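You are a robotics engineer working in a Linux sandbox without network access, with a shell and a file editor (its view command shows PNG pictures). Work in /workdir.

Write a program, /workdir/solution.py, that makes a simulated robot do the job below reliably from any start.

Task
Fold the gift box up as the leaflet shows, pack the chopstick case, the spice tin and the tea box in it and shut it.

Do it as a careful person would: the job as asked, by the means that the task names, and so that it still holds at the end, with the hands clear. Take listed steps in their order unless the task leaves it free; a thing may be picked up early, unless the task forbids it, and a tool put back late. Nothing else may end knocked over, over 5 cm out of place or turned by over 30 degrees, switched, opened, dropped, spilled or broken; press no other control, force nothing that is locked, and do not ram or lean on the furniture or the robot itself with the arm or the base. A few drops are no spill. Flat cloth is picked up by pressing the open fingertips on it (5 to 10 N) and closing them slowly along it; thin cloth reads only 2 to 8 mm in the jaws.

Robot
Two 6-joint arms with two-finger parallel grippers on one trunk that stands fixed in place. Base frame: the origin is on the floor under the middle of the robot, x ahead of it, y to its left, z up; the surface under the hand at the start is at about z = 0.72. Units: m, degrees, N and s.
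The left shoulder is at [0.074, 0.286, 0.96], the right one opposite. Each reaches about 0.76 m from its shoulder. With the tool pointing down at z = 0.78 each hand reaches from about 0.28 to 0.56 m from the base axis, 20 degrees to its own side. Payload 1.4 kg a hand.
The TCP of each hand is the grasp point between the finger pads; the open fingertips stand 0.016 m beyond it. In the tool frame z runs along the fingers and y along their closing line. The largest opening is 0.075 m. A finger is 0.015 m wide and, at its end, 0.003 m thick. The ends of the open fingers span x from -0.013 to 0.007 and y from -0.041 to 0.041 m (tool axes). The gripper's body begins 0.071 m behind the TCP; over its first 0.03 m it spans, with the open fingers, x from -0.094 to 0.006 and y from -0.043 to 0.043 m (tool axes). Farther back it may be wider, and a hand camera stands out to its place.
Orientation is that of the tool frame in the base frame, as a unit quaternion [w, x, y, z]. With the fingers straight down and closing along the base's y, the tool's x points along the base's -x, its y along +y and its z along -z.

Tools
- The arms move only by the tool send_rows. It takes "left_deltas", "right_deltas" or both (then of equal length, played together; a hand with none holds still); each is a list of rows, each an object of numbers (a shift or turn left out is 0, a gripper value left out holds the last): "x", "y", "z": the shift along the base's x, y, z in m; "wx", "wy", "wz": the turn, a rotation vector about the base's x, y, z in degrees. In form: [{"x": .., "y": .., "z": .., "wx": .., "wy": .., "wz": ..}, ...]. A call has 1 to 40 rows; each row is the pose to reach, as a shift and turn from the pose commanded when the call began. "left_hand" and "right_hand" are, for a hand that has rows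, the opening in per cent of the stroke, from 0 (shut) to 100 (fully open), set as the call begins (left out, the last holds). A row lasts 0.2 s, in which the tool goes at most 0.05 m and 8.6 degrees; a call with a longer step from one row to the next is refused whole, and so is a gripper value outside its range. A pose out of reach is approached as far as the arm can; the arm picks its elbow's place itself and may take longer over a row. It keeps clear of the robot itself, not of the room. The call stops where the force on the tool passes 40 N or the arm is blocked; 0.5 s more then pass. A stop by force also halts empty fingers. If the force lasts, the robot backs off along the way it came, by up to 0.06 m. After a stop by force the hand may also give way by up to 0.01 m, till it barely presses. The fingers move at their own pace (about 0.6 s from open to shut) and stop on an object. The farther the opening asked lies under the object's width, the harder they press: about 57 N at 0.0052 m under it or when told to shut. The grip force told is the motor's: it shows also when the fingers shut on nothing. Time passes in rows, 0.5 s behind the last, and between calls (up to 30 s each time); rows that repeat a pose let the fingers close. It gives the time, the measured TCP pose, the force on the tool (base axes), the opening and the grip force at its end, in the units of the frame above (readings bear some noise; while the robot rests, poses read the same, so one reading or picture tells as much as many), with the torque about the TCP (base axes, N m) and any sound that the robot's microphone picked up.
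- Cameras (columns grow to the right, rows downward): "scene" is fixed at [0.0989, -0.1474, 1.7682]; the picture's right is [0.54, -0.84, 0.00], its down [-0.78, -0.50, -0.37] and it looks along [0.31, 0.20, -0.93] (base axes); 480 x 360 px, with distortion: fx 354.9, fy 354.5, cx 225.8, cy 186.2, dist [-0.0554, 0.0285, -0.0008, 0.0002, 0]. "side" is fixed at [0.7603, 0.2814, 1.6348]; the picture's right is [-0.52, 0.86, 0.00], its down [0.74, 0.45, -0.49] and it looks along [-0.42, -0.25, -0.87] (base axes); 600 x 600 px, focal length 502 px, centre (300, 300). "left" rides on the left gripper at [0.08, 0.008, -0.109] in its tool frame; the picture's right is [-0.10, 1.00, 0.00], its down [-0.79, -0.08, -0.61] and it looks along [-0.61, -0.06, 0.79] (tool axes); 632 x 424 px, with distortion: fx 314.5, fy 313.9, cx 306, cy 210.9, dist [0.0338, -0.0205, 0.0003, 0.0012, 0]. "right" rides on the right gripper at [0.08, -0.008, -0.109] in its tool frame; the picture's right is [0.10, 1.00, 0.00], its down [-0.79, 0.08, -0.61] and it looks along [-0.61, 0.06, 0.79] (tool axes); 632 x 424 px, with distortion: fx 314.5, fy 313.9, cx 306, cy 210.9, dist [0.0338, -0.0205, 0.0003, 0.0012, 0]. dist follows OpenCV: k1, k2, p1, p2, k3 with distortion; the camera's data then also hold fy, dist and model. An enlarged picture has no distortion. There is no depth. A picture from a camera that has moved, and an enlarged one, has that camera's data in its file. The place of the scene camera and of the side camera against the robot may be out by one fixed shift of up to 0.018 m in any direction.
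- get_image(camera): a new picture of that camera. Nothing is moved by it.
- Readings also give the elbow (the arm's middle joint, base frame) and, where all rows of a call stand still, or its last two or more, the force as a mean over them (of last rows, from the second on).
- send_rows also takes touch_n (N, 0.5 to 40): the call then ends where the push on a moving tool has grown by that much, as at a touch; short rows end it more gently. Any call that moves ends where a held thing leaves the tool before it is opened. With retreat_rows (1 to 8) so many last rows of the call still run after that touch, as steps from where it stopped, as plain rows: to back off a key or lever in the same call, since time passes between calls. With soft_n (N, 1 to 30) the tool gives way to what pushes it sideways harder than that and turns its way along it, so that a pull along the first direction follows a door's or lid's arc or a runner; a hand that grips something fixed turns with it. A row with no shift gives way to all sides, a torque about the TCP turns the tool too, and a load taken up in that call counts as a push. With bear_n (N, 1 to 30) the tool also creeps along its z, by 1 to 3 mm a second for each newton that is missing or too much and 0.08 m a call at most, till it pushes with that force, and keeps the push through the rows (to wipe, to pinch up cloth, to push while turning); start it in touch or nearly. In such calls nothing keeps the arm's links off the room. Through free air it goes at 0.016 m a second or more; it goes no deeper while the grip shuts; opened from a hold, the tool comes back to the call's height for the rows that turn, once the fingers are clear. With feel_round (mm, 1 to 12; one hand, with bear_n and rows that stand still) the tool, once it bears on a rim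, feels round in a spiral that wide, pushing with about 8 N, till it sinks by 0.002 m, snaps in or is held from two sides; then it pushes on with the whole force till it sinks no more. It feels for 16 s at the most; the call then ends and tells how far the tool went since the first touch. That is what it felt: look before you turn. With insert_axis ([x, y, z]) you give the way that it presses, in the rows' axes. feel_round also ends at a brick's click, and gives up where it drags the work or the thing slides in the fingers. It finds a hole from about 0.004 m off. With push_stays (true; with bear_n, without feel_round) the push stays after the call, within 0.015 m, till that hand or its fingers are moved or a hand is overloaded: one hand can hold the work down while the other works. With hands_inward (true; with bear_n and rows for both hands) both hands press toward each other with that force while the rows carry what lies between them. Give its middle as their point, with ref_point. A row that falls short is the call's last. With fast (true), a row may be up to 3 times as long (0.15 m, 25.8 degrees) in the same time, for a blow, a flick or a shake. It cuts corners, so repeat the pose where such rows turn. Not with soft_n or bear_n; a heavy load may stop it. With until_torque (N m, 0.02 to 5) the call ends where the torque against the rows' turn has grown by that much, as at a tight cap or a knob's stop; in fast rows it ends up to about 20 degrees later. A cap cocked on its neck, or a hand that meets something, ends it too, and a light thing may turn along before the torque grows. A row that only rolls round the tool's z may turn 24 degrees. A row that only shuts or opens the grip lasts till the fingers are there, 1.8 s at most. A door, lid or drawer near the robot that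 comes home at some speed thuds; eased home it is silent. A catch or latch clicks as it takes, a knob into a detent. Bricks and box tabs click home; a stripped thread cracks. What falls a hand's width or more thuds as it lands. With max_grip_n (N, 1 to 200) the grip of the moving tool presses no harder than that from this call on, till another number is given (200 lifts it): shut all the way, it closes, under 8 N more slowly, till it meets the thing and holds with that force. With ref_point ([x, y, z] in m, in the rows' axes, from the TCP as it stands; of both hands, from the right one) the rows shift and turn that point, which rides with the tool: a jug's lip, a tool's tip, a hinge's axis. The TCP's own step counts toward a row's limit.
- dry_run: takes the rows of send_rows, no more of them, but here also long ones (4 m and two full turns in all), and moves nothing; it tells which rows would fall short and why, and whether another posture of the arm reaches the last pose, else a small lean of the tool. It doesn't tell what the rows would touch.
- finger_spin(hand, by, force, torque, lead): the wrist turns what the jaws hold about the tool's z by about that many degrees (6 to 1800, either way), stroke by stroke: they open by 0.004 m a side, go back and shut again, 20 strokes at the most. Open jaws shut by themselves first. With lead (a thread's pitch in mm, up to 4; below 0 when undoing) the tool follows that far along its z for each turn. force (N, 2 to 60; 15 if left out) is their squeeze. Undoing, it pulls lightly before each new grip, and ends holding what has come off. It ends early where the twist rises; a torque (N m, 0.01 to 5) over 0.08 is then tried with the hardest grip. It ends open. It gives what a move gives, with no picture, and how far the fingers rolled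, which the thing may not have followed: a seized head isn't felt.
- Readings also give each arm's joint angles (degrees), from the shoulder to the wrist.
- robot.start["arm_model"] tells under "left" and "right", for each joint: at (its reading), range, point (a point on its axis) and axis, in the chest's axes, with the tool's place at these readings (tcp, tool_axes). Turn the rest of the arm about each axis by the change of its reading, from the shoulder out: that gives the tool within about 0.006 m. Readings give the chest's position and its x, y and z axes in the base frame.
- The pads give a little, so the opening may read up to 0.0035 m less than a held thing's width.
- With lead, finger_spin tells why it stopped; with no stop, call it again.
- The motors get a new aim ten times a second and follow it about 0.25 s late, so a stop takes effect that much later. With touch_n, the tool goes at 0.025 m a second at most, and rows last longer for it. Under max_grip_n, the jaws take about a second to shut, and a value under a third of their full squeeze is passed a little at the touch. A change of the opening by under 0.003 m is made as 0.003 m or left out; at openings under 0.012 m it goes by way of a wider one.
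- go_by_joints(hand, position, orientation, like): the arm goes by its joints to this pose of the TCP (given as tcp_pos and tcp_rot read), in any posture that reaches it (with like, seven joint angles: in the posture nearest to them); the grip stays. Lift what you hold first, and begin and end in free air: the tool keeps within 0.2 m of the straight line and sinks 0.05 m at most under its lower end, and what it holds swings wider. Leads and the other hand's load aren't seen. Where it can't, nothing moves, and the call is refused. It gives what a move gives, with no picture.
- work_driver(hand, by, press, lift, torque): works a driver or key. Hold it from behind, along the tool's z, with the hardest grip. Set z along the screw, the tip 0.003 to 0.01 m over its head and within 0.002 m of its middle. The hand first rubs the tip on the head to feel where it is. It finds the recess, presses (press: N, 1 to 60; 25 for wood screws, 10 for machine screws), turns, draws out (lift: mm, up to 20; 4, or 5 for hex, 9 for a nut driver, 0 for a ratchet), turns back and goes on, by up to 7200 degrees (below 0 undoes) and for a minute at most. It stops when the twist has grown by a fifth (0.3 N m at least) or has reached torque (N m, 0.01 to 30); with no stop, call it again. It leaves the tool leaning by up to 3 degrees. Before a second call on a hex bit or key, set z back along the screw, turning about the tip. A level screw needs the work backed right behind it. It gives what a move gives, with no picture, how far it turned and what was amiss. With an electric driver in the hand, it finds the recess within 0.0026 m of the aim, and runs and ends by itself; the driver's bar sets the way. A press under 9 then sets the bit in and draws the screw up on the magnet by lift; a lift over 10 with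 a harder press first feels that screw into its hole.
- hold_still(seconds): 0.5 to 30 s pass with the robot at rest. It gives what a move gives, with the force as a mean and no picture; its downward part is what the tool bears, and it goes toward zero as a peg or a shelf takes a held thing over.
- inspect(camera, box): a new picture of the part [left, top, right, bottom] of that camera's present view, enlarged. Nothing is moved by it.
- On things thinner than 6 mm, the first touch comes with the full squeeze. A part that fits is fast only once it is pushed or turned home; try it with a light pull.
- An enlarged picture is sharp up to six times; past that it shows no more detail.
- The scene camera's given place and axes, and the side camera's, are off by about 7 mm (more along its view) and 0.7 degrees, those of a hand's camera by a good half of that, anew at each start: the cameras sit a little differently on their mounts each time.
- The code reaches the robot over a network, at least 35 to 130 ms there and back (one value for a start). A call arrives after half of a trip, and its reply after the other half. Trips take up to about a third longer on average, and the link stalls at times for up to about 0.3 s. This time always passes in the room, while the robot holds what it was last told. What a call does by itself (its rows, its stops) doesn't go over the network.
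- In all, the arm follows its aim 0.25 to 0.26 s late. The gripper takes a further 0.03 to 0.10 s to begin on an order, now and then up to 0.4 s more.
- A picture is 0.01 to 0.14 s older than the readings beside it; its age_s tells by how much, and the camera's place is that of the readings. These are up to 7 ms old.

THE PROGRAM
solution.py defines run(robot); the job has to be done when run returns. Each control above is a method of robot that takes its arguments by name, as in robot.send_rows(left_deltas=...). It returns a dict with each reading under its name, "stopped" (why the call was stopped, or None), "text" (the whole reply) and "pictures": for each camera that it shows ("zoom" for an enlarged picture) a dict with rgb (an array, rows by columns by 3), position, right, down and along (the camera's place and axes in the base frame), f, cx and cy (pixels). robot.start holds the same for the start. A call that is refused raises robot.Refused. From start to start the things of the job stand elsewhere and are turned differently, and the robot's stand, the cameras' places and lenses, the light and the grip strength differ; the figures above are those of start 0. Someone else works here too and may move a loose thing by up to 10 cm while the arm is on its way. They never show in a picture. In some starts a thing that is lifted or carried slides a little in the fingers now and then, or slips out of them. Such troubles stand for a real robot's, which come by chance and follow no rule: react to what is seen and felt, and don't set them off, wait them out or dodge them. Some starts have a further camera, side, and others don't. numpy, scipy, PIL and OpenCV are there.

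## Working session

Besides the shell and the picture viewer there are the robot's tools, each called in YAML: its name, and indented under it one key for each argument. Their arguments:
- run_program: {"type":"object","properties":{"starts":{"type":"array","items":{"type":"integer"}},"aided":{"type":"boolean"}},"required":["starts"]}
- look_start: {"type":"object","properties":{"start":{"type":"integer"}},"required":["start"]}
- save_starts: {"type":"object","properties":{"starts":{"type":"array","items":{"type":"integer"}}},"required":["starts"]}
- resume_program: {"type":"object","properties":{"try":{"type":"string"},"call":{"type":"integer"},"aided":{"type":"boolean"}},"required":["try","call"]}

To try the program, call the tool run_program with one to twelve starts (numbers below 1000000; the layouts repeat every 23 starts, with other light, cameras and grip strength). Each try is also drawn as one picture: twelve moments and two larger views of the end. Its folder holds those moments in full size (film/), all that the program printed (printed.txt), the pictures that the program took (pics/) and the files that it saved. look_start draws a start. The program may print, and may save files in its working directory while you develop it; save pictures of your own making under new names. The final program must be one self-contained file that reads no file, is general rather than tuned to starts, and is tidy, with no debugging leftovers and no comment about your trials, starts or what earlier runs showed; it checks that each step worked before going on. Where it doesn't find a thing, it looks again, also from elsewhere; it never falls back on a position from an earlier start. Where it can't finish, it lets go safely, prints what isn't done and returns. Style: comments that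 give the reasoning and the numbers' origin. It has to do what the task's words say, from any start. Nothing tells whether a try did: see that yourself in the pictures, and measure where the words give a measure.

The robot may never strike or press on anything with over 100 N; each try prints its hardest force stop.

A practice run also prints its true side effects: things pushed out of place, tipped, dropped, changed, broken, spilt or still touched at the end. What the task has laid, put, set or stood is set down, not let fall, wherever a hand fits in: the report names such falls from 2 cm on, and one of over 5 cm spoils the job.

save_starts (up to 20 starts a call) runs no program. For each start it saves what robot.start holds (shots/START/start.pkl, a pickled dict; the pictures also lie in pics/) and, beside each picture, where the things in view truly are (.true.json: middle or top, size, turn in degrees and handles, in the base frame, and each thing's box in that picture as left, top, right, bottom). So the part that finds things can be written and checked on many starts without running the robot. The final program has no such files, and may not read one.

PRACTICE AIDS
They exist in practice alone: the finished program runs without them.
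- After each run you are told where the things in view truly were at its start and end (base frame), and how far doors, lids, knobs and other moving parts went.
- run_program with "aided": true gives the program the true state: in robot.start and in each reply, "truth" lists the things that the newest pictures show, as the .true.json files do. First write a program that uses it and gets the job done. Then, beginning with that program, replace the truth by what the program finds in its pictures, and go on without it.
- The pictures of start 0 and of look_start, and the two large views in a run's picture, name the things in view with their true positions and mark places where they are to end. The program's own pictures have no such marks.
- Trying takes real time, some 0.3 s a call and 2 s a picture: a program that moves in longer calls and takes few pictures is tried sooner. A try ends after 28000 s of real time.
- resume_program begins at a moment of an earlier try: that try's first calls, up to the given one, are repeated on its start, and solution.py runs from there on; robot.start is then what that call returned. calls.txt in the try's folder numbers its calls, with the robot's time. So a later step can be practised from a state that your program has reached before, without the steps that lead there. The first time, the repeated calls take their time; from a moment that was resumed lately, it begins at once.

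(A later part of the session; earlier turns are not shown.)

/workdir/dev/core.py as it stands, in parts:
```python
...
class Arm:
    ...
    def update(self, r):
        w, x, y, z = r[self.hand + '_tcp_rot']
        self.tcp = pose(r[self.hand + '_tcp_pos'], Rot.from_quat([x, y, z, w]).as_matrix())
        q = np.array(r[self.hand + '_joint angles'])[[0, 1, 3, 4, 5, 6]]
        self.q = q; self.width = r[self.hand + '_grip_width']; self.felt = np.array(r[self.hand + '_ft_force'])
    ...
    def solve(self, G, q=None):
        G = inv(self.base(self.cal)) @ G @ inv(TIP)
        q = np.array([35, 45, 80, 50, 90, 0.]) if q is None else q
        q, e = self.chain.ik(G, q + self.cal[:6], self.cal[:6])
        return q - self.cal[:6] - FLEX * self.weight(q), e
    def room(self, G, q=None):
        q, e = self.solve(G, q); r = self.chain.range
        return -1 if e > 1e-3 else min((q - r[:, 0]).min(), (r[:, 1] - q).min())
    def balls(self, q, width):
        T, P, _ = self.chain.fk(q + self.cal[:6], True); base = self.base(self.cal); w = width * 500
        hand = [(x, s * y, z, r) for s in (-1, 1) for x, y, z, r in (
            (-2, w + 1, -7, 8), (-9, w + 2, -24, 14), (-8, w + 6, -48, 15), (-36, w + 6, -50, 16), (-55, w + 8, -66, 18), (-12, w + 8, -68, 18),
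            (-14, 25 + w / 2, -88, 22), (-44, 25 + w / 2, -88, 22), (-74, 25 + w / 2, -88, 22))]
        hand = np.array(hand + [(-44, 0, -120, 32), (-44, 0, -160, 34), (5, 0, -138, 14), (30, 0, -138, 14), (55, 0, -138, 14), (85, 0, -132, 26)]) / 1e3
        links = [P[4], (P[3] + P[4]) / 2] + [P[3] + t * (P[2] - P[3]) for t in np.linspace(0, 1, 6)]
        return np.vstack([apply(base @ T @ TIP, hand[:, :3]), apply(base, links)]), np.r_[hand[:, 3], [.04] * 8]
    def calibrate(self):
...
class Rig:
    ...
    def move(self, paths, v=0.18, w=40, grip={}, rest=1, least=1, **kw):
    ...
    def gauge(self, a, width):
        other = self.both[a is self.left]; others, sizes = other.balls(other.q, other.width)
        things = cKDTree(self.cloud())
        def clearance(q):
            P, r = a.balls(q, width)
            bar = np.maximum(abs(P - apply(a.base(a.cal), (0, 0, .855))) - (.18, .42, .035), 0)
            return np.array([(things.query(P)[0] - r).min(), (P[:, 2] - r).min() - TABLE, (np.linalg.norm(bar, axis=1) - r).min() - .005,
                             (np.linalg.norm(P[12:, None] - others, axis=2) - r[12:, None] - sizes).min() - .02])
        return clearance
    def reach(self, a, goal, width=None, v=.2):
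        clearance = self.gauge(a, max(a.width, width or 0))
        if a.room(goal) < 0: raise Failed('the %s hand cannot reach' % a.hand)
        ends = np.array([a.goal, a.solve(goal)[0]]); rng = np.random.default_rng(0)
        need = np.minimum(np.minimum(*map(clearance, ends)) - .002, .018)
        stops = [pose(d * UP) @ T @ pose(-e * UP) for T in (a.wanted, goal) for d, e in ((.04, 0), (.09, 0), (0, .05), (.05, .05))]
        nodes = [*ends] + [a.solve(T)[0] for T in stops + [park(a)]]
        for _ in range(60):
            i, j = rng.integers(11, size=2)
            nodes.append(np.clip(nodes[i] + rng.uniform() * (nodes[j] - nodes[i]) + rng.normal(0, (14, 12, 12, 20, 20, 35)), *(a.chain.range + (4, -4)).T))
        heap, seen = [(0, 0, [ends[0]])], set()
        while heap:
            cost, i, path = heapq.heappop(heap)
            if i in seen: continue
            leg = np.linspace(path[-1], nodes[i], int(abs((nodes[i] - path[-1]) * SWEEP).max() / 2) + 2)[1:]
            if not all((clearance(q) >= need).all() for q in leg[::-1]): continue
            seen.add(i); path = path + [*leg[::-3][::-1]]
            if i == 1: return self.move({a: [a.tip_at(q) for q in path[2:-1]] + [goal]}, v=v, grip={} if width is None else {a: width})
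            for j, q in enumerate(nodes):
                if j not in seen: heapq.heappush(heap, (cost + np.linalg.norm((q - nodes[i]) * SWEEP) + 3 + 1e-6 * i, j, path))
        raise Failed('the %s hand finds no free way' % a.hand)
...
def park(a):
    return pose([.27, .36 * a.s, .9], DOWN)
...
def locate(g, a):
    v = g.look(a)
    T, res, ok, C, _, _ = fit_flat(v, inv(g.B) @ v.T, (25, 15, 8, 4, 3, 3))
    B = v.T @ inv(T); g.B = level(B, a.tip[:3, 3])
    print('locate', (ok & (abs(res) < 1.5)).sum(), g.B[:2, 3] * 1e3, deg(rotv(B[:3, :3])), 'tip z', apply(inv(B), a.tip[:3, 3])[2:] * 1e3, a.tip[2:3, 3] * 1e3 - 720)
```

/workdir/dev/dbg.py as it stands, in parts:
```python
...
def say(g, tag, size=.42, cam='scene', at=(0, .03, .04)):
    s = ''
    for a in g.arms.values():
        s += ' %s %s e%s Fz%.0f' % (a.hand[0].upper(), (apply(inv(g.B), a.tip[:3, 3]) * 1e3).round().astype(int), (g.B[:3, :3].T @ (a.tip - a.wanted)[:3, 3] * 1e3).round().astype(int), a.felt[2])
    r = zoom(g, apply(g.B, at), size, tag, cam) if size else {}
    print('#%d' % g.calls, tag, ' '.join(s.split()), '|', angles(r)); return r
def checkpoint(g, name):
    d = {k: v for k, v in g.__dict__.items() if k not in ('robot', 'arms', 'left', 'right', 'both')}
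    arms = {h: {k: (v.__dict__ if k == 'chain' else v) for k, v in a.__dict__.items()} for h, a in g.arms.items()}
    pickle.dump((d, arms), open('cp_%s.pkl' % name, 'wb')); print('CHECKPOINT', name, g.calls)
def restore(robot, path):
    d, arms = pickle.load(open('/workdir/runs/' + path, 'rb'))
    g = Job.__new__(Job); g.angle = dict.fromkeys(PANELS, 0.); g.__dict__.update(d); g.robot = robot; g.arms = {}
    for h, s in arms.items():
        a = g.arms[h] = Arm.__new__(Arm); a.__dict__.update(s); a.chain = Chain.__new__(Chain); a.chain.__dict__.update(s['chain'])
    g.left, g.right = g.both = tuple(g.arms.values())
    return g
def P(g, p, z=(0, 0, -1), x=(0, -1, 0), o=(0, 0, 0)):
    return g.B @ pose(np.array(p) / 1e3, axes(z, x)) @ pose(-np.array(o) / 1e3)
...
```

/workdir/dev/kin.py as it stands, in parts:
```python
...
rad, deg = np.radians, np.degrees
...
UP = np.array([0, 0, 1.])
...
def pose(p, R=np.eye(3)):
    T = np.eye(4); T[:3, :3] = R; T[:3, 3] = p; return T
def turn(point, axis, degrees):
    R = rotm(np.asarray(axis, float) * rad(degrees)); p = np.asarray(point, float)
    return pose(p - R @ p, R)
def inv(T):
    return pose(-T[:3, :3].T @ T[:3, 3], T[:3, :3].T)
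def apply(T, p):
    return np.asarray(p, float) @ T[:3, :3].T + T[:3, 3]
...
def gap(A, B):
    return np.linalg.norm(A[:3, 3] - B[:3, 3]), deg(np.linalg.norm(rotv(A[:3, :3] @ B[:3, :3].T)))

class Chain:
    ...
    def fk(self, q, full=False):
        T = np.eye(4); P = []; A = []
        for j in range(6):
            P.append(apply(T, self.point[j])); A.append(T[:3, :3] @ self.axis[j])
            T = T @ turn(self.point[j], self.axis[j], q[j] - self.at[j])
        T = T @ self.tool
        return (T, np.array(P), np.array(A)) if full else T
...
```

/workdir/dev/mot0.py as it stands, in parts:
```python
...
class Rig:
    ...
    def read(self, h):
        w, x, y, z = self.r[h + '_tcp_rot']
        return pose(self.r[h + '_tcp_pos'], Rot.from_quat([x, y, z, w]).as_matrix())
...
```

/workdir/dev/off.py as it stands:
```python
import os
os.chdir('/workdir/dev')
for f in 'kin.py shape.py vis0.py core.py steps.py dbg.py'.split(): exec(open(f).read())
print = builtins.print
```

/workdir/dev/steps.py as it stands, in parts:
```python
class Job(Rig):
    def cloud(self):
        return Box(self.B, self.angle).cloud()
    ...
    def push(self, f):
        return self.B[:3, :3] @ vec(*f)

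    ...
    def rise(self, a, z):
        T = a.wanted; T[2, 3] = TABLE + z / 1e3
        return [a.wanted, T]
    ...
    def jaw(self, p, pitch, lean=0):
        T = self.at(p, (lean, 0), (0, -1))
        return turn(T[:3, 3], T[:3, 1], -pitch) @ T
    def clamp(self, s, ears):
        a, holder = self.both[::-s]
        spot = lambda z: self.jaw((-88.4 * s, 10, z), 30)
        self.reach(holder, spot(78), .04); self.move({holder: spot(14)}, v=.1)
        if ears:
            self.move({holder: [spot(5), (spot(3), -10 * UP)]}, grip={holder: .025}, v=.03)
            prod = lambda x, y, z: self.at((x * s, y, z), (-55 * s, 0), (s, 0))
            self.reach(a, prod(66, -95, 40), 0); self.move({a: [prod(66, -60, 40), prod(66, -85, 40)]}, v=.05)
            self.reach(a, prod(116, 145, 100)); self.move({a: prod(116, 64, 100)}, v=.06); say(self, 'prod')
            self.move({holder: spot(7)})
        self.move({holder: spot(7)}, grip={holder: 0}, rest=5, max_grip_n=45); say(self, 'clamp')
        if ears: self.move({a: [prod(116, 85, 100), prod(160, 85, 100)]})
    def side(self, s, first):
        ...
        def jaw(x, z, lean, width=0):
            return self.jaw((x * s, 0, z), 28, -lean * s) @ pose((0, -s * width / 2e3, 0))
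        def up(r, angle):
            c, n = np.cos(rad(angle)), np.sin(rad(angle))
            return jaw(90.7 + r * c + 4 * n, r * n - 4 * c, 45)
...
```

```bash
cd /workdir; dev/last 4 400 prod tilt under up open shut free
```

```text
049_start4
shift right 11
#162 grip L [-364 -102 181] e[-1 0 1] Fz-4 R [ 25 -54 42] e[0 3 0] Fz2 | bw=70 fw=81 lbe=89 lfe=88 lid=-8 rbe=86 rfe=88 | box 376 -3 -90 tilt 0
#166 shifted L [-364 -124 181] e[-1 0 1] Fz-3 R [ 22 -53 98] e[-3 3 6] Fz-2 | bw=69 fw=87 lbe=88 lfe=88 lid=-8 rbe=86 rfe=88 rlw=-1 | box 394 -4 -90 tilt 0
#167 locate bw=69 fw=87 lbe=88 lfe=88 lid=-8 rbe=86 rfe=88 rlw=-1 | box 394 -4 -90 tilt 0
CHECKPOINT ears 167
   ! 168 ['left hand out of reach, approached as far as the arm can: row 11 (row 11: the arm would meet the other arm; short by 0.02 m and 2.0 degrees)']
reach(holder, spot(78), .04); self.move({holder: spot(14)}, v=.1)
    ~~~~~~~~~~^^^^^^^^^^^^^^^^^^^^^^^
  File "solution.py", line 351, in reach
    if i == 1: return self.move({a: [a.tip_at(q) for q in path[2:-1]] + [goal]}, v=v, grip={} if width is None else {a: width})
                      ~~~~~~~~~^^^^^^^^^^^^^^^^^^^^^^^^^^^^^^^^^^^^^^^^^^^^^^^^^^^^^^^^^^^^^^^^^^^^^^^^^^^^^^^^^^^^^^^^^^^^^^^^
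  File "solution.py", line 298, in move
    return self.play(rows, grip, **kw)
           ~~~~~~~~~^^^^^^^^^^^^^^^^^^
  File "solution.py", line 322, in play
    if 'out of reach' in r['text']: raise Failed('short')
                                    ^^^^^^^^^^^^^^^^^^^^^
<run_path>.Failed: short
```

```bash
cd /workdir/dev; python3 - <<'E'
s=open('core.py').read()
s=s.replace("T, P, _ = self.chain.fk(q + self.cal[:6], True); base","T, P, A = self.chain.fk(q + self.cal[:6], True); base")
s=s.replace("links = [P[4], (P[3] + P[4]) / 2] +","motor = A[4] * np.sign(A[4] @ np.cross(P[4] - P[3], np.cross(UP, P[3] - P[0])))\n        links = [P[4] + .03 * motor, P[4] + .06 * motor, P[4], (P[3] + P[4]) / 2] +").replace("[.04] * 8]","[.04] * 10]")
s=s.replace('''        need = np.minimum(np.minimum(*map''','''        other = self.both[a is self.left]
        if clearance(ends[1])[3] < .01 and not other.force.any() and gap(other.wanted, park(other))[0] > .02:
            self.reach(other, park(other)); return self.reach(a, goal, width, v)
        need = np.minimum(np.minimum(*map''')
open('core.py','w').write(s)
E
cat > a9.py <<'E'
exec(open('/workdir/dev/off.py').read()); g=restore(None,'049_start4/cp_ears.pkl')
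g.angle.update({'back wall':89,'lid':-5,'tuck flap':22})
cl=g.cloud(); cl=cl[cl[:,2]>.72+.07]; tree=cKDTree(cl)
for s in (1,-1):
  a=g.both[s>0]
  for y,p in ((-24,8),(0,28),(-10,28),(-5,35),(-15,30)):
    out=[]
    for x,z,lean,w in ((60,100,35,0),(48,88,5,0),(76,85,5,56),(73,40,10,56),(88,16,0,10),(88,3,0,0)):
        T=g.jaw((x*s,y,z),p,-lean*s); q=a.solve(T)[0]; P,r=a.balls(q,w/1e3); d=tree.query(P)[0]-r
        out.append('%4.0f/%2d b%.0f r%.0f'%(d.min()*1e3,d.argmin(),g.gauge(a,w/1e3)(q)[2]*1e3,a.room(T)))
    print(s,y,p,out)
print(apply(inv(g.B),P[24:28])*1e3)
E
python3 a9.py
```

```text
1 -24 8 ['   6/17 b50 r54', '   2/17 b53 r51', '   3/17 b52 r53', ' -22/24 b44 r64', ' -36/24 b44 r62', ' -32/24 b44 r65']
1 0 28 ['  18/17 b34 r39', '  11/17 b33 r60', '  11/17 b33 r55', '  15/25 b34 r49', '  -8/25 b34 r52', ' -12/25 b36 r52']
1 -10 28 ['  26/17 b24 r36', '  20/17 b23 r58', '  21/17 b24 r53', '  21/25 b24 r47', '   1/25 b24 r50', '  -2/25 b27 r50']
1 -5 35 ['  34/17 b21 r31', '  28/17 b20 r52', '  29/17 b20 r47', '  38/25 b21 r41', '  23/25 b25 r45', '  20/25 b31 r45']
1 -15 30 ['  34/17 b16 r33', '  29/17 b16 r55', '  29/17 b16 r50', '  30/25 b16 r44', '  14/25 b17 r48', '  12/25 b21 r47']
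-1 -24 8 ['   5/ 8 b77 r62', '   2/ 8 b80 r39', '   3/ 8 b79 r42', ' -21/24 b75 r54', ' -36/24 b75 r50', ' -33/24 b75 r52']
-1 0 28 ['  18/ 8 b65 r47', '  10/ 8 b65 r64', '  11/ 8 b65 r63', '  15/25 b65 r57', '  -8/25 b66 r61', ' -14/25 b68 r61']
-1 -10 28 ['  26/ 8 b55 r45', '  20/ 8 b55 r65', '  21/ 8 b55 r61', '  21/25 b55 r55', '   1/25 b56 r59', '  -3/25 b59 r59']
-1 -5 35 ['  33/ 8 b52 r40', '  28/ 8 b52 r60', '  29/ 8 b52 r55', '  37/25 b52 r50', '  22/25 b57 r53', '  19/25 b62 r53']
-1 -15 30 ['  33/ 8 b47 r42', '  29/ 8 b47 r63', '  29/ 8 b47 r58', '  30/25 b48 r52', '  13/25 b49 r56', '  10/25 b53 r56']
[[-49.4 -17.  216.6]
 [-33.1   4.5 229.6]
 [-65.7 -38.6 203.6]
 [-85.9 -65.7 228.4]]
```

```bash
cd /workdir/dev; sed -i 's/self.jaw((x \* s, 0, z), 28, -lean \* s)/self.jaw((x * s, -3, z), 34, -lean * s)/; s/self.jaw((-88.4 \* s, 10, z), 30)/self.jaw((-88.4 * s, 10, z), 36)/' steps.py
cat > e7.py <<'E'
Job.locate = true_locate
@guarded
def run(robot):
    g = restore(robot, '049_start4/cp_ears.pkl')
    g.side(1, True); checkpoint(g, 'side')
E
./b
```

```text
(no output)
```

resume_program:
  try: "049_start4"
  call: 167
  aided: true

```text
start 4: the program ran to its end; ended at 361 s after 47 calls; force stops 0; side effects: gift box left front ear is still touched; gift box left back ear is still touched; picture: runs/050_start4/film.png
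truly, at the start (base frame, m): gift box middle [0.332, 0.069, 0.721], turned -90.0 degrees; chopstick case middle [0.431, 0.337, 0.728], turned 170.0 degrees; gift box inside top [0.336, 0.069, 0.722], turned -90.0 degrees; spice tin middle [0.288, -0.252, 0.729], turned 9.0 degrees; tea box middle [0.471, -0.228, 0.729], turned 17.0 degrees; gift box right inner wall middle [0.332, -0.119, 0.721], turned to 0.0 degrees (shut 90.0, open 0.0); gift box right wall top middle [0.332, -0.087, 0.721], turned to 0.0 degrees (shut 90.0, open 0.0); gift box right outer wall middle [0.332, -0.053, 0.721], turned to -0.0 degrees (shut 90.0, open 0.0); gift box left outer wall middle [0.333, 0.191, 0.721], turned to -0.0 degrees (shut 90.0, open 0.0); gift box left back ear middle [0.418, 0.182, 0.721], turned to 0.0 degrees (shut 90.0, open 0.0); gift box back wall middle [0.419, 0.068, 0.721], turned to -0.0 degrees (shut 90.0, open 0.0); gift box right front ear middle [0.247, -0.044, 0.721], turned to -0.0 degrees (shut 90.0, open 0.0); gift box left wall top middle [0.333, 0.224, 0.721], turned to 0.0 degrees (shut 90.0, open 0.0); gift box right back ear middle [0.417, -0.045, 0.721], turned to 0.0 degrees (shut 90.0, open 0.0); gift box left front ear middle [0.247, 0.182, 0.721], turned to -0.0 degrees (shut 90.0, open 0.0); gift box front wall middle [0.246, 0.069, 0.721], turned to 0.0 degrees (shut 90.0, open 0.0)
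truly, at the end (base frame, m): gift box middle [0.393, -0.004, 0.721], turned -91.0 degrees; chopstick case middle [0.431, 0.337, 0.728], turned 170.0 degrees; gift box inside top [0.397, -0.004, 0.722], turned -91.0 degrees; spice tin middle [0.288, -0.252, 0.729], turned 9.0 degrees; tea box middle [0.407, -0.271, 0.729], turned 72.0 degrees; gift box left back ear middle [0.424, 0.084, 0.75], turned to 91.1 degrees (shut 90.0, open 0.0); gift box left front ear middle [0.361, 0.085, 0.751], turned to 91.3 degrees (shut 90.0, open 0.0); gift box left outer wall middle [0.394, 0.118, 0.721], turned to 0.5 degrees (shut 90.0, open 0.0); gift box right inner wall middle [0.391, -0.108, 0.79], turned to 73.2 degrees (shut 90.0, open 0.0); gift box right wall top middle [0.391, -0.134, 0.772], turned to 24.3 degrees (shut 90.0, open 0.0); gift box left wall top middle [0.395, 0.152, 0.722], turned to 0.0 degrees (shut 90.0, open 0.0); gift box right lid wing middle [0.452, -0.11, 0.839], turned to -1.5 degrees (shut 90.0, open 0.0); gift box right front ear middle [0.359, -0.092, 0.751], turned to 88.3 degrees (shut 90.0, open 0.0); gift box right outer wall middle [0.391, -0.114, 0.745], turned to 51.4 degrees (shut 90.0, open 0.0); gift box right back ear middle [0.422, -0.093, 0.75], turned to 88.6 degrees (shut 90.0, open 0.0); gift box left inner wall middle [0.395, 0.184, 0.722], turned to 0.0 degrees (shut 90.0, open 0.0)
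truly, parts that move: gift box right inner wall turns from 90 (shut) to 0 (open) degrees: 0 at the start, 0 to 132.6 on the way, 73.2 at the end; gift box right wall top turns from 90 (shut) to 0 (open) degrees: 0 at the start, 0 to 51.2 on the way, 24.3 at the end; gift box right outer wall turns from 90 (shut) to 0 (open) degrees: -0 at the start, -1.1 to 90.5 on the way, 51.4 at the end; gift box left outer wall turns from 90 (shut) to 0 (open) degrees: -0 at the start, -0 to 8 on the way, 0.5 at the end; gift box left back ear turns from 90 (shut) to 0 (open) degrees: 0 at the start, 0 to 91.4 on the way, 91.1 at the end; gift box back wall turns from 90 (shut) to 0 (open) degrees: -0 at the start, -0 to 91.9 on the way, 91.4 at the end; gift box right front ear turns from 90 (shut) to 0 (open) degrees: -0 at the start, -0 to 92.4 on the way, 88.3 at the end; gift box left wall top turns from 90 (shut) to 0 (open) degrees: 0 at the start, 0 to 0 on the way, 0 at the end
```

```bash
cd /workdir; dev/last 4 400 prod tilt under up open shut free
```

```text
050_start4
#176 prod L [-88 8 4] e[ 0 -2 1] Fz18 R [118 66 99] e[ 2 2 -1] Fz-2 | bw=92 fw=87 lbe=88 lfe=88 rbe=86 rlw=6 | box 394 -4 -90 tilt 0
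#179 clamp L [-87 11 8] e[1 1 0] Fz0 R [118 66 98] e[ 2 2 -2] Fz-1 | bw=92 fw=87 lbe=91 lfe=92 rbe=86 rlw=2 | box 391 -4 -92 tilt 0
#181 locate bw=92 fw=87 lbe=91 lfe=92 lid=-5 rbe=86 rlw=1 | box 392 -4 -91 tilt 0
#184 tilt L [-91 9 7] e[-2 0 0] Fz2 R [245 -6 16] e[ 0 -3 -1] Fz3 | bw=92 fw=87 lbe=91 lfe=91 low=8 row=-1 | box 393 -3 -91 tilt 8
#188 under L [-91 10 7] e[-3 0 0] Fz17 R [188 -3 48] e[ 3 1 -1] Fz-4 | bw=92 fw=87 lbe=91 lfe=91 low=1 riw=12 row=20 rwt=13 | box 393 -4 -91 tilt 0
#190 up L [-91 10 7] e[-3 0 0] Fz15 R [ 82 -1 106] e[2 2 1] Fz3 | lbe=91 lfe=91 low=1 rbe=89 rfe=89 riw=11 rlw=-2 row=87 rwt=12 | box 393 -4 -91 tilt 0
#192 over L [-91 10 7] e[-3 0 0] Fz18 R [ 55 -4 101] e[-3 -1 4] Fz-3 | lbe=91 lfe=91 low=1 lid=-6 rbe=90 rfe=90 riw=20 rlw=-4 row=89 rwt=29 | box 393 -4 -91 tilt 0
#194 over L [-90 10 8] e[-2 0 0] Fz17 R [42 -4 87] e[-7 -1 0] Fz1 | fw=87 lbe=91 lfe=91 low=1 lid=-7 rbe=90 rfe=90 riw=40 row=90 rwt=31 | box 393 -4 -91 tilt 0
#199 open L [-90 10 8] e[-2 0 0] Fz16 R [68 -5 84] e[-9 -2 0] Fz-2 | lbe=91 lfe=91 low=2 rbe=90 rfe=90 riw=41 rlw=-4 row=90 rwt=30 | box 393 -4 -91 tilt 0
#201 over L [-90 10 8] e[-2 0 0] Fz20 R [66 -3 42] e[-7 0 2] Fz5 | bw=92 fw=87 lbe=91 lfe=91 rbe=90 rfe=90 riw=88 row=90 rwt=26 | box 393 -4 -91 tilt 0
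#203 in L [-90 11 8] e[-2 1 1] Fz20 R [68 -2 35] e[-3 2 1] Fz4 | bw=92 fw=87 lbe=91 lfe=91 rbe=92 rfe=91 riw=100 row=90 rwt=28 | box 393 -4 -91 tilt 0
#205 in L [-90 11 8] e[-2 1 1] Fz20 R [73 0 27] e[-2 3 2] Fz2 | bw=92 fw=87 lbe=91 lfe=91 rbe=94 rfe=92 riw=115 row=90 rwt=30 | box 393 -4 -91 tilt 0
#207 in L [-90 10 8] e[-2 0 1] Fz18 R [79 -1 22] e[-2 2 3] Fz3 | bw=92 fw=87 lbe=91 lfe=91 rbe=93 rfe=92 riw=128 row=90 rwt=32 | box 393 -4 -91 tilt 0
#209 in L [-90 10 8] e[-2 0 1] Fz19 R [84 0 20] e[-4 3 4] Fz3 | bw=92 fw=87 lbe=91 lfe=91 rbe=90 rfe=90 riw=132 row=90 rwt=40 | box 393 -4 -91 tilt 0
#211 shut 5.3 L [-90 10 8] e[-2 0 1] Fz19 R [86 0 20] e[-2 3 4] Fz3 | bw=91 fw=87 lbe=91 lfe=91 rbe=90 rfe=90 riw=128 row=90 rwt=51 | box 393 -4 -91 tilt 0
#214 free L [-91 11 7] e[-2 1 0] Fz17 R [88 -1 94] e[-1 2 4] Fz-3 | lbe=91 lfe=91 rbe=89 rfe=88 riw=73 rlw=-2 row=51 rwt=24 | box 393 -4 -91 tilt 0
CHECKPOINT side 214
```

```bash
cd /workdir/dev
grep -n "" ../runs/050_start4/calls.txt | sed -n '206,214p' | cut -c1-150
cat > e7.py <<'E'
Job.locate = true_locate
@guarded
def run(robot):
    g = restore(robot, '050_start4/cp_side.pkl'); s = 1; a = g.right; self = g
    def jaw(x, z, lean, width=0):
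        return self.jaw((x * s, -3, z), 34, -lean * s) @ pose((0, -s * width / 2e3, 0))
    def over(angle, width, lean, force=2, r=47):
        c, n = np.cos(rad(angle)), np.sin(rad(angle))
        return jaw(89 - r * n + 3 * c, 63 + r * c + 2 * n, lean, width), self.push((-s * force * max(c, 0), 0, -force * n))
    g.move({a: jaw(110, 105, 40, 56)}, grip={a: .056}); g.move({a: [jaw(100, 85, 40, 56), jaw(88, 76, 40, 56)]}, v=.06); say(g, 'again')
    g.move({a: [jaw(65, 70, 28, 56), over(98, 56, 14), over(115, 56, 10)]}, v=.05); say(g, 'again')
    for d, w in ((125, 45), (143, 34), (160, 22), (177, 12)):
        self.move({a: over(d, w, (180 - d) / 6, r=40)}, grip={a: w / 1e3}, v=.08)
    say(g, 'in'); checkpoint(g, 'in')
    g.move({a: a.wanted}, grip={a: 0}, rest=5, max_grip_n=6); say(g, 'light %.1f' % (a.width * 1e3))
    for F in (8, 14, 20, 26):
        g.move({a: (pose(-.002 * UP) @ a.wanted, -F * UP)}, rest=5); say(g, 'push %.1f' % (a.width * 1e3))
    g.move({a: a.wanted}); g.move({a: a.wanted}, grip={a: .025}, rest=3); say(g, 'free')
E
./b
```

```text
206:206 354.0 s send_rows
207:207 354.1 s inspect
208:208 355.2 s send_rows
209:209 355.3 s inspect
210:210 357.6 s send_rows
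211:211 357.7 s inspect
212:212 359.1 s send_rows
213:213 360.8 s send_rows
214:214 360.9 s inspect
```

resume_program:
  try: "050_start4"
  call: 214
  aided: true

```text
start 4: the program ran to its end; ended at 385 s after 23 calls; force stops 0; side effects: gift box left back ear is still touched; gift box right inner is still touched; picture: runs/051_start4/film.png
truly, at the start (base frame, m): gift box middle [0.332, 0.069, 0.721], turned -90.0 degrees; chopstick case middle [0.431, 0.337, 0.728], turned 170.0 degrees; gift box inside top [0.336, 0.069, 0.722], turned -90.0 degrees; spice tin middle [0.288, -0.252, 0.729], turned 9.0 degrees; tea box middle [0.471, -0.228, 0.729], turned 17.0 degrees; gift box right inner wall middle [0.332, -0.119, 0.721], turned to 0.0 degrees (shut 90.0, open 0.0); gift box right wall top middle [0.332, -0.087, 0.721], turned to 0.0 degrees (shut 90.0, open 0.0); gift box right outer wall middle [0.332, -0.053, 0.721], turned to -0.0 degrees (shut 90.0, open 0.0); gift box left outer wall middle [0.333, 0.191, 0.721], turned to -0.0 degrees (shut 90.0, open 0.0); gift box left back ear middle [0.418, 0.182, 0.721], turned to 0.0 degrees (shut 90.0, open 0.0); gift box back wall middle [0.419, 0.068, 0.721], turned to -0.0 degrees (shut 90.0, open 0.0); gift box right front ear middle [0.247, -0.044, 0.721], turned to -0.0 degrees (shut 90.0, open 0.0); gift box left wall top middle [0.333, 0.224, 0.721], turned to 0.0 degrees (shut 90.0, open 0.0); gift box right back ear middle [0.417, -0.045, 0.721], turned to 0.0 degrees (shut 90.0, open 0.0); gift box left front ear middle [0.247, 0.182, 0.721], turned to -0.0 degrees (shut 90.0, open 0.0); gift box front wall middle [0.246, 0.069, 0.721], turned to 0.0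 degrees (shut 90.0, open 0.0)
truly, at the end (base frame, m): gift box middle [0.397, -0.007, 0.721], turned -89.0 degrees; chopstick case middle [0.431, 0.337, 0.728], turned 170.0 degrees; gift box inside top [0.401, -0.007, 0.722], turned -89.0 degrees; spice tin middle [0.288, -0.252, 0.729], turned 9.0 degrees; tea box middle [0.407, -0.271, 0.729], turned 72.0 degrees; gift box right front ear middle [0.367, -0.096, 0.751], turned to 89.6 degrees (shut 90.0, open 0.0); gift box right outer wall middle [0.399, -0.098, 0.752], turned to 90.0 degrees (shut 90.0, open 0.0); gift box right inner wall middle [0.399, -0.088, 0.756], turned to 122.6 degrees (shut 90.0, open 0.0); gift box left back ear middle [0.426, 0.083, 0.75], turned to 88.5 degrees (shut 90.0, open 0.0); gift box left front ear middle [0.362, 0.081, 0.751], turned to 88.4 degrees (shut 90.0, open 0.0); gift box left outer wall middle [0.394, 0.115, 0.721], turned to 0.5 degrees (shut 90.0, open 0.0); gift box right wall top middle [0.399, -0.096, 0.785], turned to 45.9 degrees (shut 90.0, open 0.0); gift box right back ear middle [0.43, -0.095, 0.75], turned to 89.6 degrees (shut 90.0, open 0.0); gift box left wall top middle [0.393, 0.148, 0.722], turned to 0.0 degrees (shut 90.0, open 0.0); gift box front wall middle [0.34, -0.008, 0.752], turned to 87.4 degrees (shut 90.0, open 0.0); gift box left inner wall middle [0.393, 0.181, 0.722], turned to 0.0 degrees (shut 90.0, open 0.0)
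truly, parts that move: gift box right inner wall turns from 90 (shut) to 0 (open) degrees: 0 at the start, 0 to 133.2 on the way, 122.6 at the end; gift box right wall top turns from 90 (shut) to 0 (open) degrees: 0 at the start, 0 to 56.2 on the way, 45.9 at the end; gift box right outer wall turns from 90 (shut) to 0 (open) degrees: -0 at the start, -1.1 to 90.5 on the way, 90 at the end; gift box left outer wall turns from 90 (shut) to 0 (open) degrees: -0 at the start, -0 to 8 on the way, 0.5 at the end; gift box left back ear turns from 90 (shut) to 0 (open) degrees: 0 at the start, 0 to 91.5 on the way, 88.5 at the end; gift box back wall turns from 90 (shut) to 0 (open) degrees: -0 at the start, -0 to 91.9 on the way, 91.4 at the end; gift box right front ear turns from 90 (shut) to 0 (open) degrees: -0 at the start, -0 to 92.4 on the way, 89.6 at the end; gift box left wall top turns from 90 (shut) to 0 (open) degrees: 0 at the start, 0 to 0 on the way, 0 at the end
```

```bash
cd /workdir; dev/last 4 400 | sed 's/ L \[[^R]*R/ R/; s/lbe[^r]*//'
```

```text
051_start4
#217 again R [111 -2 59] e[1 1 1] Fz3 | bw=92 rbe=89 rfe=88 riw=77 rlw=-2 row=53 rwt=25 | box 393 -4 -91 tilt 0
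#219 again R [67 -3 41] e[-5 1 1] Fz2 | bw=92 fw=88 rbe=89 rfe=89 riw=96 row=84 rwt=23 | box 393 -4 -91 tilt 0
   ! 222 ['stopped in row 2 (right hand): the held thing left the tool; the commanded pose is now the measured one']
#224 in R [84 -3 26] e[-6 0 3] Fz3 | bw=91 fw=87 rbe=90 rfe=90 riw=132 row=90 rwt=38 | box 393 -4 -91 tilt 0
CHECKPOINT in 224
#226 light 5.9 R [87 -2 25] e[-4 1 2] Fz2 | fw=88 rbe=90 rfe=90 riw=126 row=90 rwt=53 | box 393 -4 -91 tilt 0
#228 push 5.9 R [86 -3 22] e[-4 0 2] Fz12 | fw=88 rbe=90 rfe=90 riw=124 row=90 rwt=55 | box 393 -4 -91 tilt 0
#230 push 6.3 R [87 -5 13] e[-4 -1 -6] Fz13 | fw=88 rbe=90 rfe=90 riw=124 row=90 rwt=55 | box 393 -4 -91 tilt 0
#232 push 6.3 R [88 -9 4] e[ -3 -5 -13] Fz13 | fw=88 rbe=90 rfe=90 riw=124 row=90 rwt=56 | box 393 -4 -91 tilt 0
#234 push 6.6 R [ 88 -11 -2] e[ -3 -7 -17] Fz17 | fw=88 rbe=90 rfe=90 riw=124 row=90 rwt=56 | box 393 -4 -91 tilt 0
#237 free R [90 -1 17] e[-1 4 2] Fz-3 | fw=87 rbe=90 rfe=90 riw=123 row=90 rwt=46 | box 397 -7 -89 tilt 0
```

```bash
cd /workdir/dev; python3 - <<'E'
s=open('steps.py').read()
i=s.index("        def over(angle")
s=s[:i]+'''        def over(angle, width, lean):
            c, n = np.cos(rad(angle)), np.sin(rad(angle)); r = np.interp(angle, [60, 180], [26, 42]); force = 90 / r
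            return jaw(89 - r * n + 3 * c, 63 + r * c + 2 * n, lean, width), self.push((-s * force * max(c, 0), 0, -force * n))
        self.clamp(s, first); self.locate(); self.reach(a, up(155, 8), 0)
        level = holder.wanted, -12 * UP
        self.move({holder: (turn(apply(self.B, (-.091 * s, 0, 0)), self.B[:3, 1], -8 * s) @ level[0], -4 * UP)}, w=10)
        self.move({a: [up(140, 3), up(113, 4)]}, v=.06)
        self.move({holder: level, a: up(113, 10)}, w=10)
        self.move({a: [up(113, 20), up(113, 30)]}, v=.06); say(self, 'under')
        self.move({a: [up(113, 45), up(108, 60), up(94, 75), up(88, 85), up(88, 93)]}, v=.08); say(self, 'up')
        self.move({a: [over(25, 0, 45), over(45, 0, 35)]}, v=.05); say(self, 'over')
        self.move({a: [over(55, 0, 20), over(65, 0, 5)]}, v=.05); say(self, 'over')
        for w in (14, 28, 42): self.move({a: over(65, w, 5)}, grip={a: w / 1e3}, rest=0)
        say(self, 'open')
        self.move({a: [over(80, 42, 8), over(98, 42, 10), over(115, 42, 10)]}, v=.05); say(self, 'over')
        for d, w in ((135, 33), (155, 23), (177, 12)):
            self.move({a: over(d, w, (180 - d) / 6)}, grip={a: w / 1e3}, v=.08); say(self, 'in')
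        self.move({a: a.wanted}, grip={a: 0}, rest=8, max_grip_n=45); say(self, 'shut %.1f' % (a.width * 1e3))
        self.move({a: a.wanted}, grip={a: .025}, rest=3); self.move({a: self.rise(a, 90)}); say(self, 'free')
'''
open('steps.py','w').write(s)
E
cat > e7.py <<'E'
Job.locate = true_locate
@guarded
def run(robot):
    g = restore(robot, '049_start4/cp_ears.pkl')
    g.side(1, True); checkpoint(g, 'side')
E
./b
```

```text
(no output)
```

resume_program:
  try: "049_start4"
  call: 167
  aided: true

```text
start 4: the program ran to its end; ended at 358 s after 43 calls; force stops 0; side effects: gift box left front ear is still touched; gift box left back ear is still touched; picture: runs/052_start4/film.png
truly, at the start (base frame, m): gift box middle [0.332, 0.069, 0.721], turned -90.0 degrees; chopstick case middle [0.431, 0.337, 0.728], turned 170.0 degrees; gift box inside top [0.336, 0.069, 0.722], turned -90.0 degrees; spice tin middle [0.288, -0.252, 0.729], turned 9.0 degrees; tea box middle [0.471, -0.228, 0.729], turned 17.0 degrees; gift box right inner wall middle [0.332, -0.119, 0.721], turned to 0.0 degrees (shut 90.0, open 0.0); gift box right wall top middle [0.332, -0.087, 0.721], turned to 0.0 degrees (shut 90.0, open 0.0); gift box right outer wall middle [0.332, -0.053, 0.721], turned to -0.0 degrees (shut 90.0, open 0.0); gift box left outer wall middle [0.333, 0.191, 0.721], turned to -0.0 degrees (shut 90.0, open 0.0); gift box left back ear middle [0.418, 0.182, 0.721], turned to 0.0 degrees (shut 90.0, open 0.0); gift box back wall middle [0.419, 0.068, 0.721], turned to -0.0 degrees (shut 90.0, open 0.0); gift box right front ear middle [0.247, -0.044, 0.721], turned to -0.0 degrees (shut 90.0, open 0.0); gift box left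 wall top middle [0.333, 0.224, 0.721], turned to 0.0 degrees (shut 90.0, open 0.0); gift box right back ear middle [0.417, -0.045, 0.721], turned to 0.0 degrees (shut 90.0, open 0.0); gift box left front ear middle [0.247, 0.182, 0.721], turned to -0.0 degrees (shut 90.0, open 0.0); gift box front wall middle [0.246, 0.069, 0.721], turned to 0.0 degrees (shut 90.0, open 0.0)
truly, at the end (base frame, m): gift box middle [0.393, -0.004, 0.721], turned -91.0 degrees; chopstick case middle [0.431, 0.337, 0.728], turned 170.0 degrees; gift box inside top [0.397, -0.004, 0.722], turned -91.0 degrees; spice tin middle [0.288, -0.252, 0.729], turned 9.0 degrees; tea box middle [0.407, -0.271, 0.729], turned 72.0 degrees; gift box left back ear middle [0.425, 0.084, 0.75], turned to 90.9 degrees (shut 90.0, open 0.0); gift box left front ear middle [0.362, 0.085, 0.751], turned to 91.0 degrees (shut 90.0, open 0.0); gift box left outer wall middle [0.395, 0.118, 0.721], turned to 0.5 degrees (shut 90.0, open 0.0); gift box right inner wall middle [0.392, -0.108, 0.79], turned to 71.5 degrees (shut 90.0, open 0.0); gift box left wall top middle [0.395, 0.152, 0.722], turned to 0.0 degrees (shut 90.0, open 0.0); gift box right wall top middle [0.391, -0.134, 0.772], turned to 25.8 degrees (shut 90.0, open 0.0); gift box right lid wing middle [0.453, -0.11, 0.839], turned to -1.5 degrees (shut 90.0, open 0.0); gift box right front ear middle [0.359, -0.092, 0.751], turned to 88.3 degrees (shut 90.0, open 0.0); gift box right outer wall middle [0.392, -0.114, 0.745], turned to 51.4 degrees (shut 90.0, open 0.0); gift box right back ear middle [0.422, -0.093, 0.75], turned to 88.6 degrees (shut 90.0, open 0.0); gift box left inner wall middle [0.395, 0.184, 0.722], turned to 0.0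 degrees (shut 90.0, open 0.0)
truly, parts that move: gift box right inner wall turns from 90 (shut) to 0 (open) degrees: 0 at the start, 0 to 127.4 on the way, 71.5 at the end; gift box right wall top turns from 90 (shut) to 0 (open) degrees: 0 at the start, 0 to 52.1 on the way, 25.8 at the end; gift box right outer wall turns from 90 (shut) to 0 (open) degrees: -0 at the start, -1.1 to 90.5 on the way, 51.4 at the end; gift box left outer wall turns from 90 (shut) to 0 (open) degrees: -0 at the start, -0 to 7.9 on the way, 0.5 at the end; gift box left back ear turns from 90 (shut) to 0 (open) degrees: 0 at the start, 0 to 91.2 on the way, 90.9 at the end; gift box back wall turns from 90 (shut) to 0 (open) degrees: -0 at the start, -0 to 91.9 on the way, 91.9 at the end; gift box right front ear turns from 90 (shut) to 0 (open) degrees: -0 at the start, -0 to 93.7 on the way, 88.3 at the end; gift box left wall top turns from 90 (shut) to 0 (open) degrees: 0 at the start, 0 to 0 on the way, 0 at the end
```

```bash
cd /workdir; dev/last 4 400 | sed 's/ L \[[^R]*R/ R/; s/lbe[^r]*//'
```

```text
052_start4
#176 prod R [118 66 99] e[ 2 2 -1] Fz-2 | bw=92 fw=87 rbe=86 rlw=5 | box 394 -4 -90 tilt 0
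#179 clamp R [118 67 99] e[ 2 3 -1] Fz-1 | bw=92 fw=87 rbe=86 rlw=2 | box 391 -5 -91 tilt 0
#181 locate bw=92 fw=87 rbe=86 rlw=1 | box 392 -4 -91 tilt 0
#187 under R [193 -3 51] e[ 3 0 -2] Fz-5 | bw=92 fw=88 riw=12 row=19 rwt=12 | box 393 -4 -91 tilt 0
#189 up R [93 -2 89] e[3 1 1] Fz4 | rbe=89 rfe=89 riw=6 rlw=-2 row=87 rwt=7 | box 393 -4 -91 tilt 0
#191 over R [71 -4 85] e[-2 -1 2] Fz-2 | rbe=90 rfe=90 riw=17 rlw=-5 row=90 rwt=32 | box 393 -4 -91 tilt 0
#193 over R [62 -4 75] e[-4 -1 -1] Fz2 | fw=88 rbe=90 rfe=90 riw=33 rlw=-5 row=90 rwt=45 | box 393 -4 -91 tilt 0
#197 open R [76 -6 73] e[-11 -3 -1] Fz-1 | rbe=90 rfe=90 riw=34 rlw=-4 row=90 rwt=45 | box 393 -4 -91 tilt 0
#199 over R [72 -4 47] e[-6 0 0] Fz4 | fw=87 rbe=93 rfe=92 riw=74 rlw=-2 row=90 rwt=41 | box 393 -4 -91 tilt 0
#201 in R [74 -2 38] e[-4 1 1] Fz3 | fw=87 rbe=96 rfe=94 riw=96 row=90 rwt=43 | box 393 -4 -91 tilt 0
#203 in R [78 -1 31] e[-4 2 3] Fz3 | fw=87 rbe=95 rfe=93 riw=111 row=90 rwt=44 | box 393 -4 -91 tilt 0
#205 in R [83 0 26] e[-7 3 4] Fz3 | fw=87 rbe=91 rfe=91 riw=125 row=90 rwt=46 | box 393 -4 -91 tilt 0
#207 shut 5.3 R [86 0 25] e[-4 4 4] Fz2 | fw=87 rbe=90 rfe=90 riw=127 row=90 rwt=52 | box 393 -4 -91 tilt 0
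#210 free R [87 0 97] e[-3 3 7] Fz-1 | rbe=89 rfe=88 riw=72 rlw=-2 row=51 rwt=26 | box 393 -4 -91 tilt 0
CHECKPOINT side 210
```

```bash
cd /workdir/dev; sed -i 's/prod(116, 64, 100)/prod(116, 77, 100)/; s/prod(116, 85, 100), prod(160, 85, 100)/prod(116, 95, 100), prod(160, 95, 100)/' steps.py; ./b
```

```text
(no output)
```

resume_program:
  try: "049_start4"
  call: 167
  aided: true

```text
start 4: the program ran to its end; ended at 357 s after 43 calls; force stops 0; side effects: gift box left front ear is still touched; gift box left back ear is still touched; picture: runs/053_start4/film.png
truly, at the start (base frame, m): gift box middle [0.332, 0.069, 0.721], turned -90.0 degrees; chopstick case middle [0.431, 0.337, 0.728], turned 170.0 degrees; gift box inside top [0.336, 0.069, 0.722], turned -90.0 degrees; spice tin middle [0.288, -0.252, 0.729], turned 9.0 degrees; tea box middle [0.471, -0.228, 0.729], turned 17.0 degrees; gift box right inner wall middle [0.332, -0.119, 0.721], turned to 0.0 degrees (shut 90.0, open 0.0); gift box right wall top middle [0.332, -0.087, 0.721], turned to 0.0 degrees (shut 90.0, open 0.0); gift box right outer wall middle [0.332, -0.053, 0.721], turned to -0.0 degrees (shut 90.0, open 0.0); gift box left outer wall middle [0.333, 0.191, 0.721], turned to -0.0 degrees (shut 90.0, open 0.0); gift box left back ear middle [0.418, 0.182, 0.721], turned to 0.0 degrees (shut 90.0, open 0.0); gift box back wall middle [0.419, 0.068, 0.721], turned to -0.0 degrees (shut 90.0, open 0.0); gift box right front ear middle [0.247, -0.044, 0.721], turned to -0.0 degrees (shut 90.0, open 0.0); gift box left wall top middle [0.333, 0.224, 0.721], turned to 0.0 degrees (shut 90.0, open 0.0); gift box right back ear middle [0.417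, -0.045, 0.721], turned to 0.0 degrees (shut 90.0, open 0.0); gift box left front ear middle [0.247, 0.182, 0.721], turned to -0.0 degrees (shut 90.0, open 0.0); gift box front wall middle [0.246, 0.069, 0.721], turned to 0.0 degrees (shut 90.0, open 0.0)
truly, at the end (base frame, m): gift box middle [0.398, -0.007, 0.721], turned -89.0 degrees; chopstick case middle [0.431, 0.337, 0.728], turned 170.0 degrees; gift box inside top [0.402, -0.007, 0.722], turned -89.0 degrees; spice tin middle [0.288, -0.252, 0.729], turned 9.0 degrees; tea box middle [0.377, -0.259, 0.729], turned 79.0 degrees; gift box left back ear middle [0.427, 0.082, 0.75], turned to 89.5 degrees (shut 90.0, open 0.0); gift box left front ear middle [0.364, 0.082, 0.751], turned to 89.4 degrees (shut 90.0, open 0.0); gift box left outer wall middle [0.396, 0.115, 0.721], turned to 0.5 degrees (shut 90.0, open 0.0); gift box right inner wall middle [0.399, -0.111, 0.79], turned to 72.3 degrees (shut 90.0, open 0.0); gift box left wall top middle [0.396, 0.149, 0.722], turned to 0.0 degrees (shut 90.0, open 0.0); gift box right wall top middle [0.399, -0.137, 0.772], turned to 25.3 degrees (shut 90.0, open 0.0); gift box right lid wing middle [0.46, -0.112, 0.839], turned to -1.5 degrees (shut 90.0, open 0.0); gift box right front ear middle [0.366, -0.096, 0.751], turned to 88.3 degrees (shut 90.0, open 0.0); gift box right outer wall middle [0.399, -0.117, 0.745], turned to 51.5 degrees (shut 90.0, open 0.0); gift box right back ear middle [0.429, -0.095, 0.75], turned to 88.6 degrees (shut 90.0, open 0.0); gift box left inner wall middle [0.396, 0.181, 0.722], turned to 0.0 degrees (shut 90.0, open 0.0)
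truly, parts that move: gift box right inner wall turns from 90 (shut) to 0 (open) degrees: 0 at the start, 0 to 128.5 on the way, 72.3 at the end; gift box right wall top turns from 90 (shut) to 0 (open) degrees: 0 at the start, 0 to 51 on the way, 25.3 at the end; gift box right outer wall turns from 90 (shut) to 0 (open) degrees: -0 at the start, -0 to 90.5 on the way, 51.5 at the end; gift box left outer wall turns from 90 (shut) to 0 (open) degrees: -0 at the start, -0 to 7.7 on the way, 0.5 at the end; gift box left back ear turns from 90 (shut) to 0 (open) degrees: 0 at the start, 0 to 89.8 on the way, 89.5 at the end; gift box back wall turns from 90 (shut) to 0 (open) degrees: -0 at the start, -0 to 91.9 on the way, 91.9 at the end; gift box right front ear turns from 90 (shut) to 0 (open) degrees: -0 at the start, -0 to 93.7 on the way, 88.3 at the end; gift box left wall top turns from 90 (shut) to 0 (open) degrees: 0 at the start, 0 to 0 on the way, 0 at the end
```

```bash
cd /workdir; dev/last 4 400 | sed 's/ L \[[^R]*R/ R/; s/lbe=[0-9]* lfe=[0-9]*//'
```

```text
053_start4
#176 prod R [118 78 98] e[ 2 1 -2] Fz-2 | bw=91 fw=87  rbe=86 rlw=2 | box 394 -5 -90 tilt 0
#179 clamp R [118 79 98] e[ 2 2 -2] Fz-2 | bw=91 fw=87  rbe=86 rlw=2 | box 395 -6 -89 tilt 0
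#181 locate bw=91 fw=87  rbe=86 rlw=2 | box 396 -6 -89 tilt 0
#187 under R [194 0 53] e[4 4 0] Fz-3 | bw=92 fw=88  riw=12 row=19 rwt=12 | box 397 -6 -89 tilt 0
#189 up R [94 -2 88] e[4 1 0] Fz2 |  low=1 rbe=89 rfe=89 riw=7 rlw=-2 row=87 rwt=8 | box 397 -6 -89 tilt 0
#191 over R [71 -4 84] e[-1 -1 1] Fz-3 |  low=1 rbe=90 rfe=90 riw=18 rlw=-5 row=90 rwt=33 | box 397 -6 -89 tilt 0
#193 over R [63 -4 74] e[-3 -1 -2] Fz2 | fw=88  low=1 rbe=90 rfe=90 riw=33 rlw=-5 row=90 rwt=45 | box 397 -6 -89 tilt 0
#197 open R [76 -7 73] e[-11 -3 -1] Fz-1 |  low=2 rbe=90 rfe=90 riw=34 rlw=-4 row=90 rwt=45 | box 397 -6 -89 tilt 0
#199 over R [72 -3 48] e[-6 0 1] Fz5 | fw=88  rbe=92 rfe=92 riw=74 rlw=-2 row=90 rwt=41 | box 397 -6 -89 tilt 0
#201 in R [75 -1 39] e[-2 2 2] Fz4 | fw=88  rbe=94 rfe=93 riw=95 row=90 rwt=43 | box 397 -6 -89 tilt 0
#203 in R [79 -1 30] e[-2 3 2] Fz4 | fw=88  rbe=95 rfe=94 riw=111 row=90 rwt=44 | box 397 -6 -89 tilt 0
#205 in R [85 0 25] e[-5 3 3] Fz3 | fw=88  rbe=91 rfe=90 riw=127 row=90 rwt=46 | box 397 -6 -89 tilt 0
#207 shut 5.3 R [87 1 25] e[-3 4 4] Fz1 | fw=88  rbe=90 rfe=90 riw=128 row=90 rwt=51 | box 397 -7 -89 tilt 0
#210 free R [89 0 97] e[-1 4 7] Fz-1 |  rbe=89 rfe=88 riw=72 rlw=-2 row=52 rwt=25 | box 398 -7 -89 tilt 0
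CHECKPOINT side 210
```

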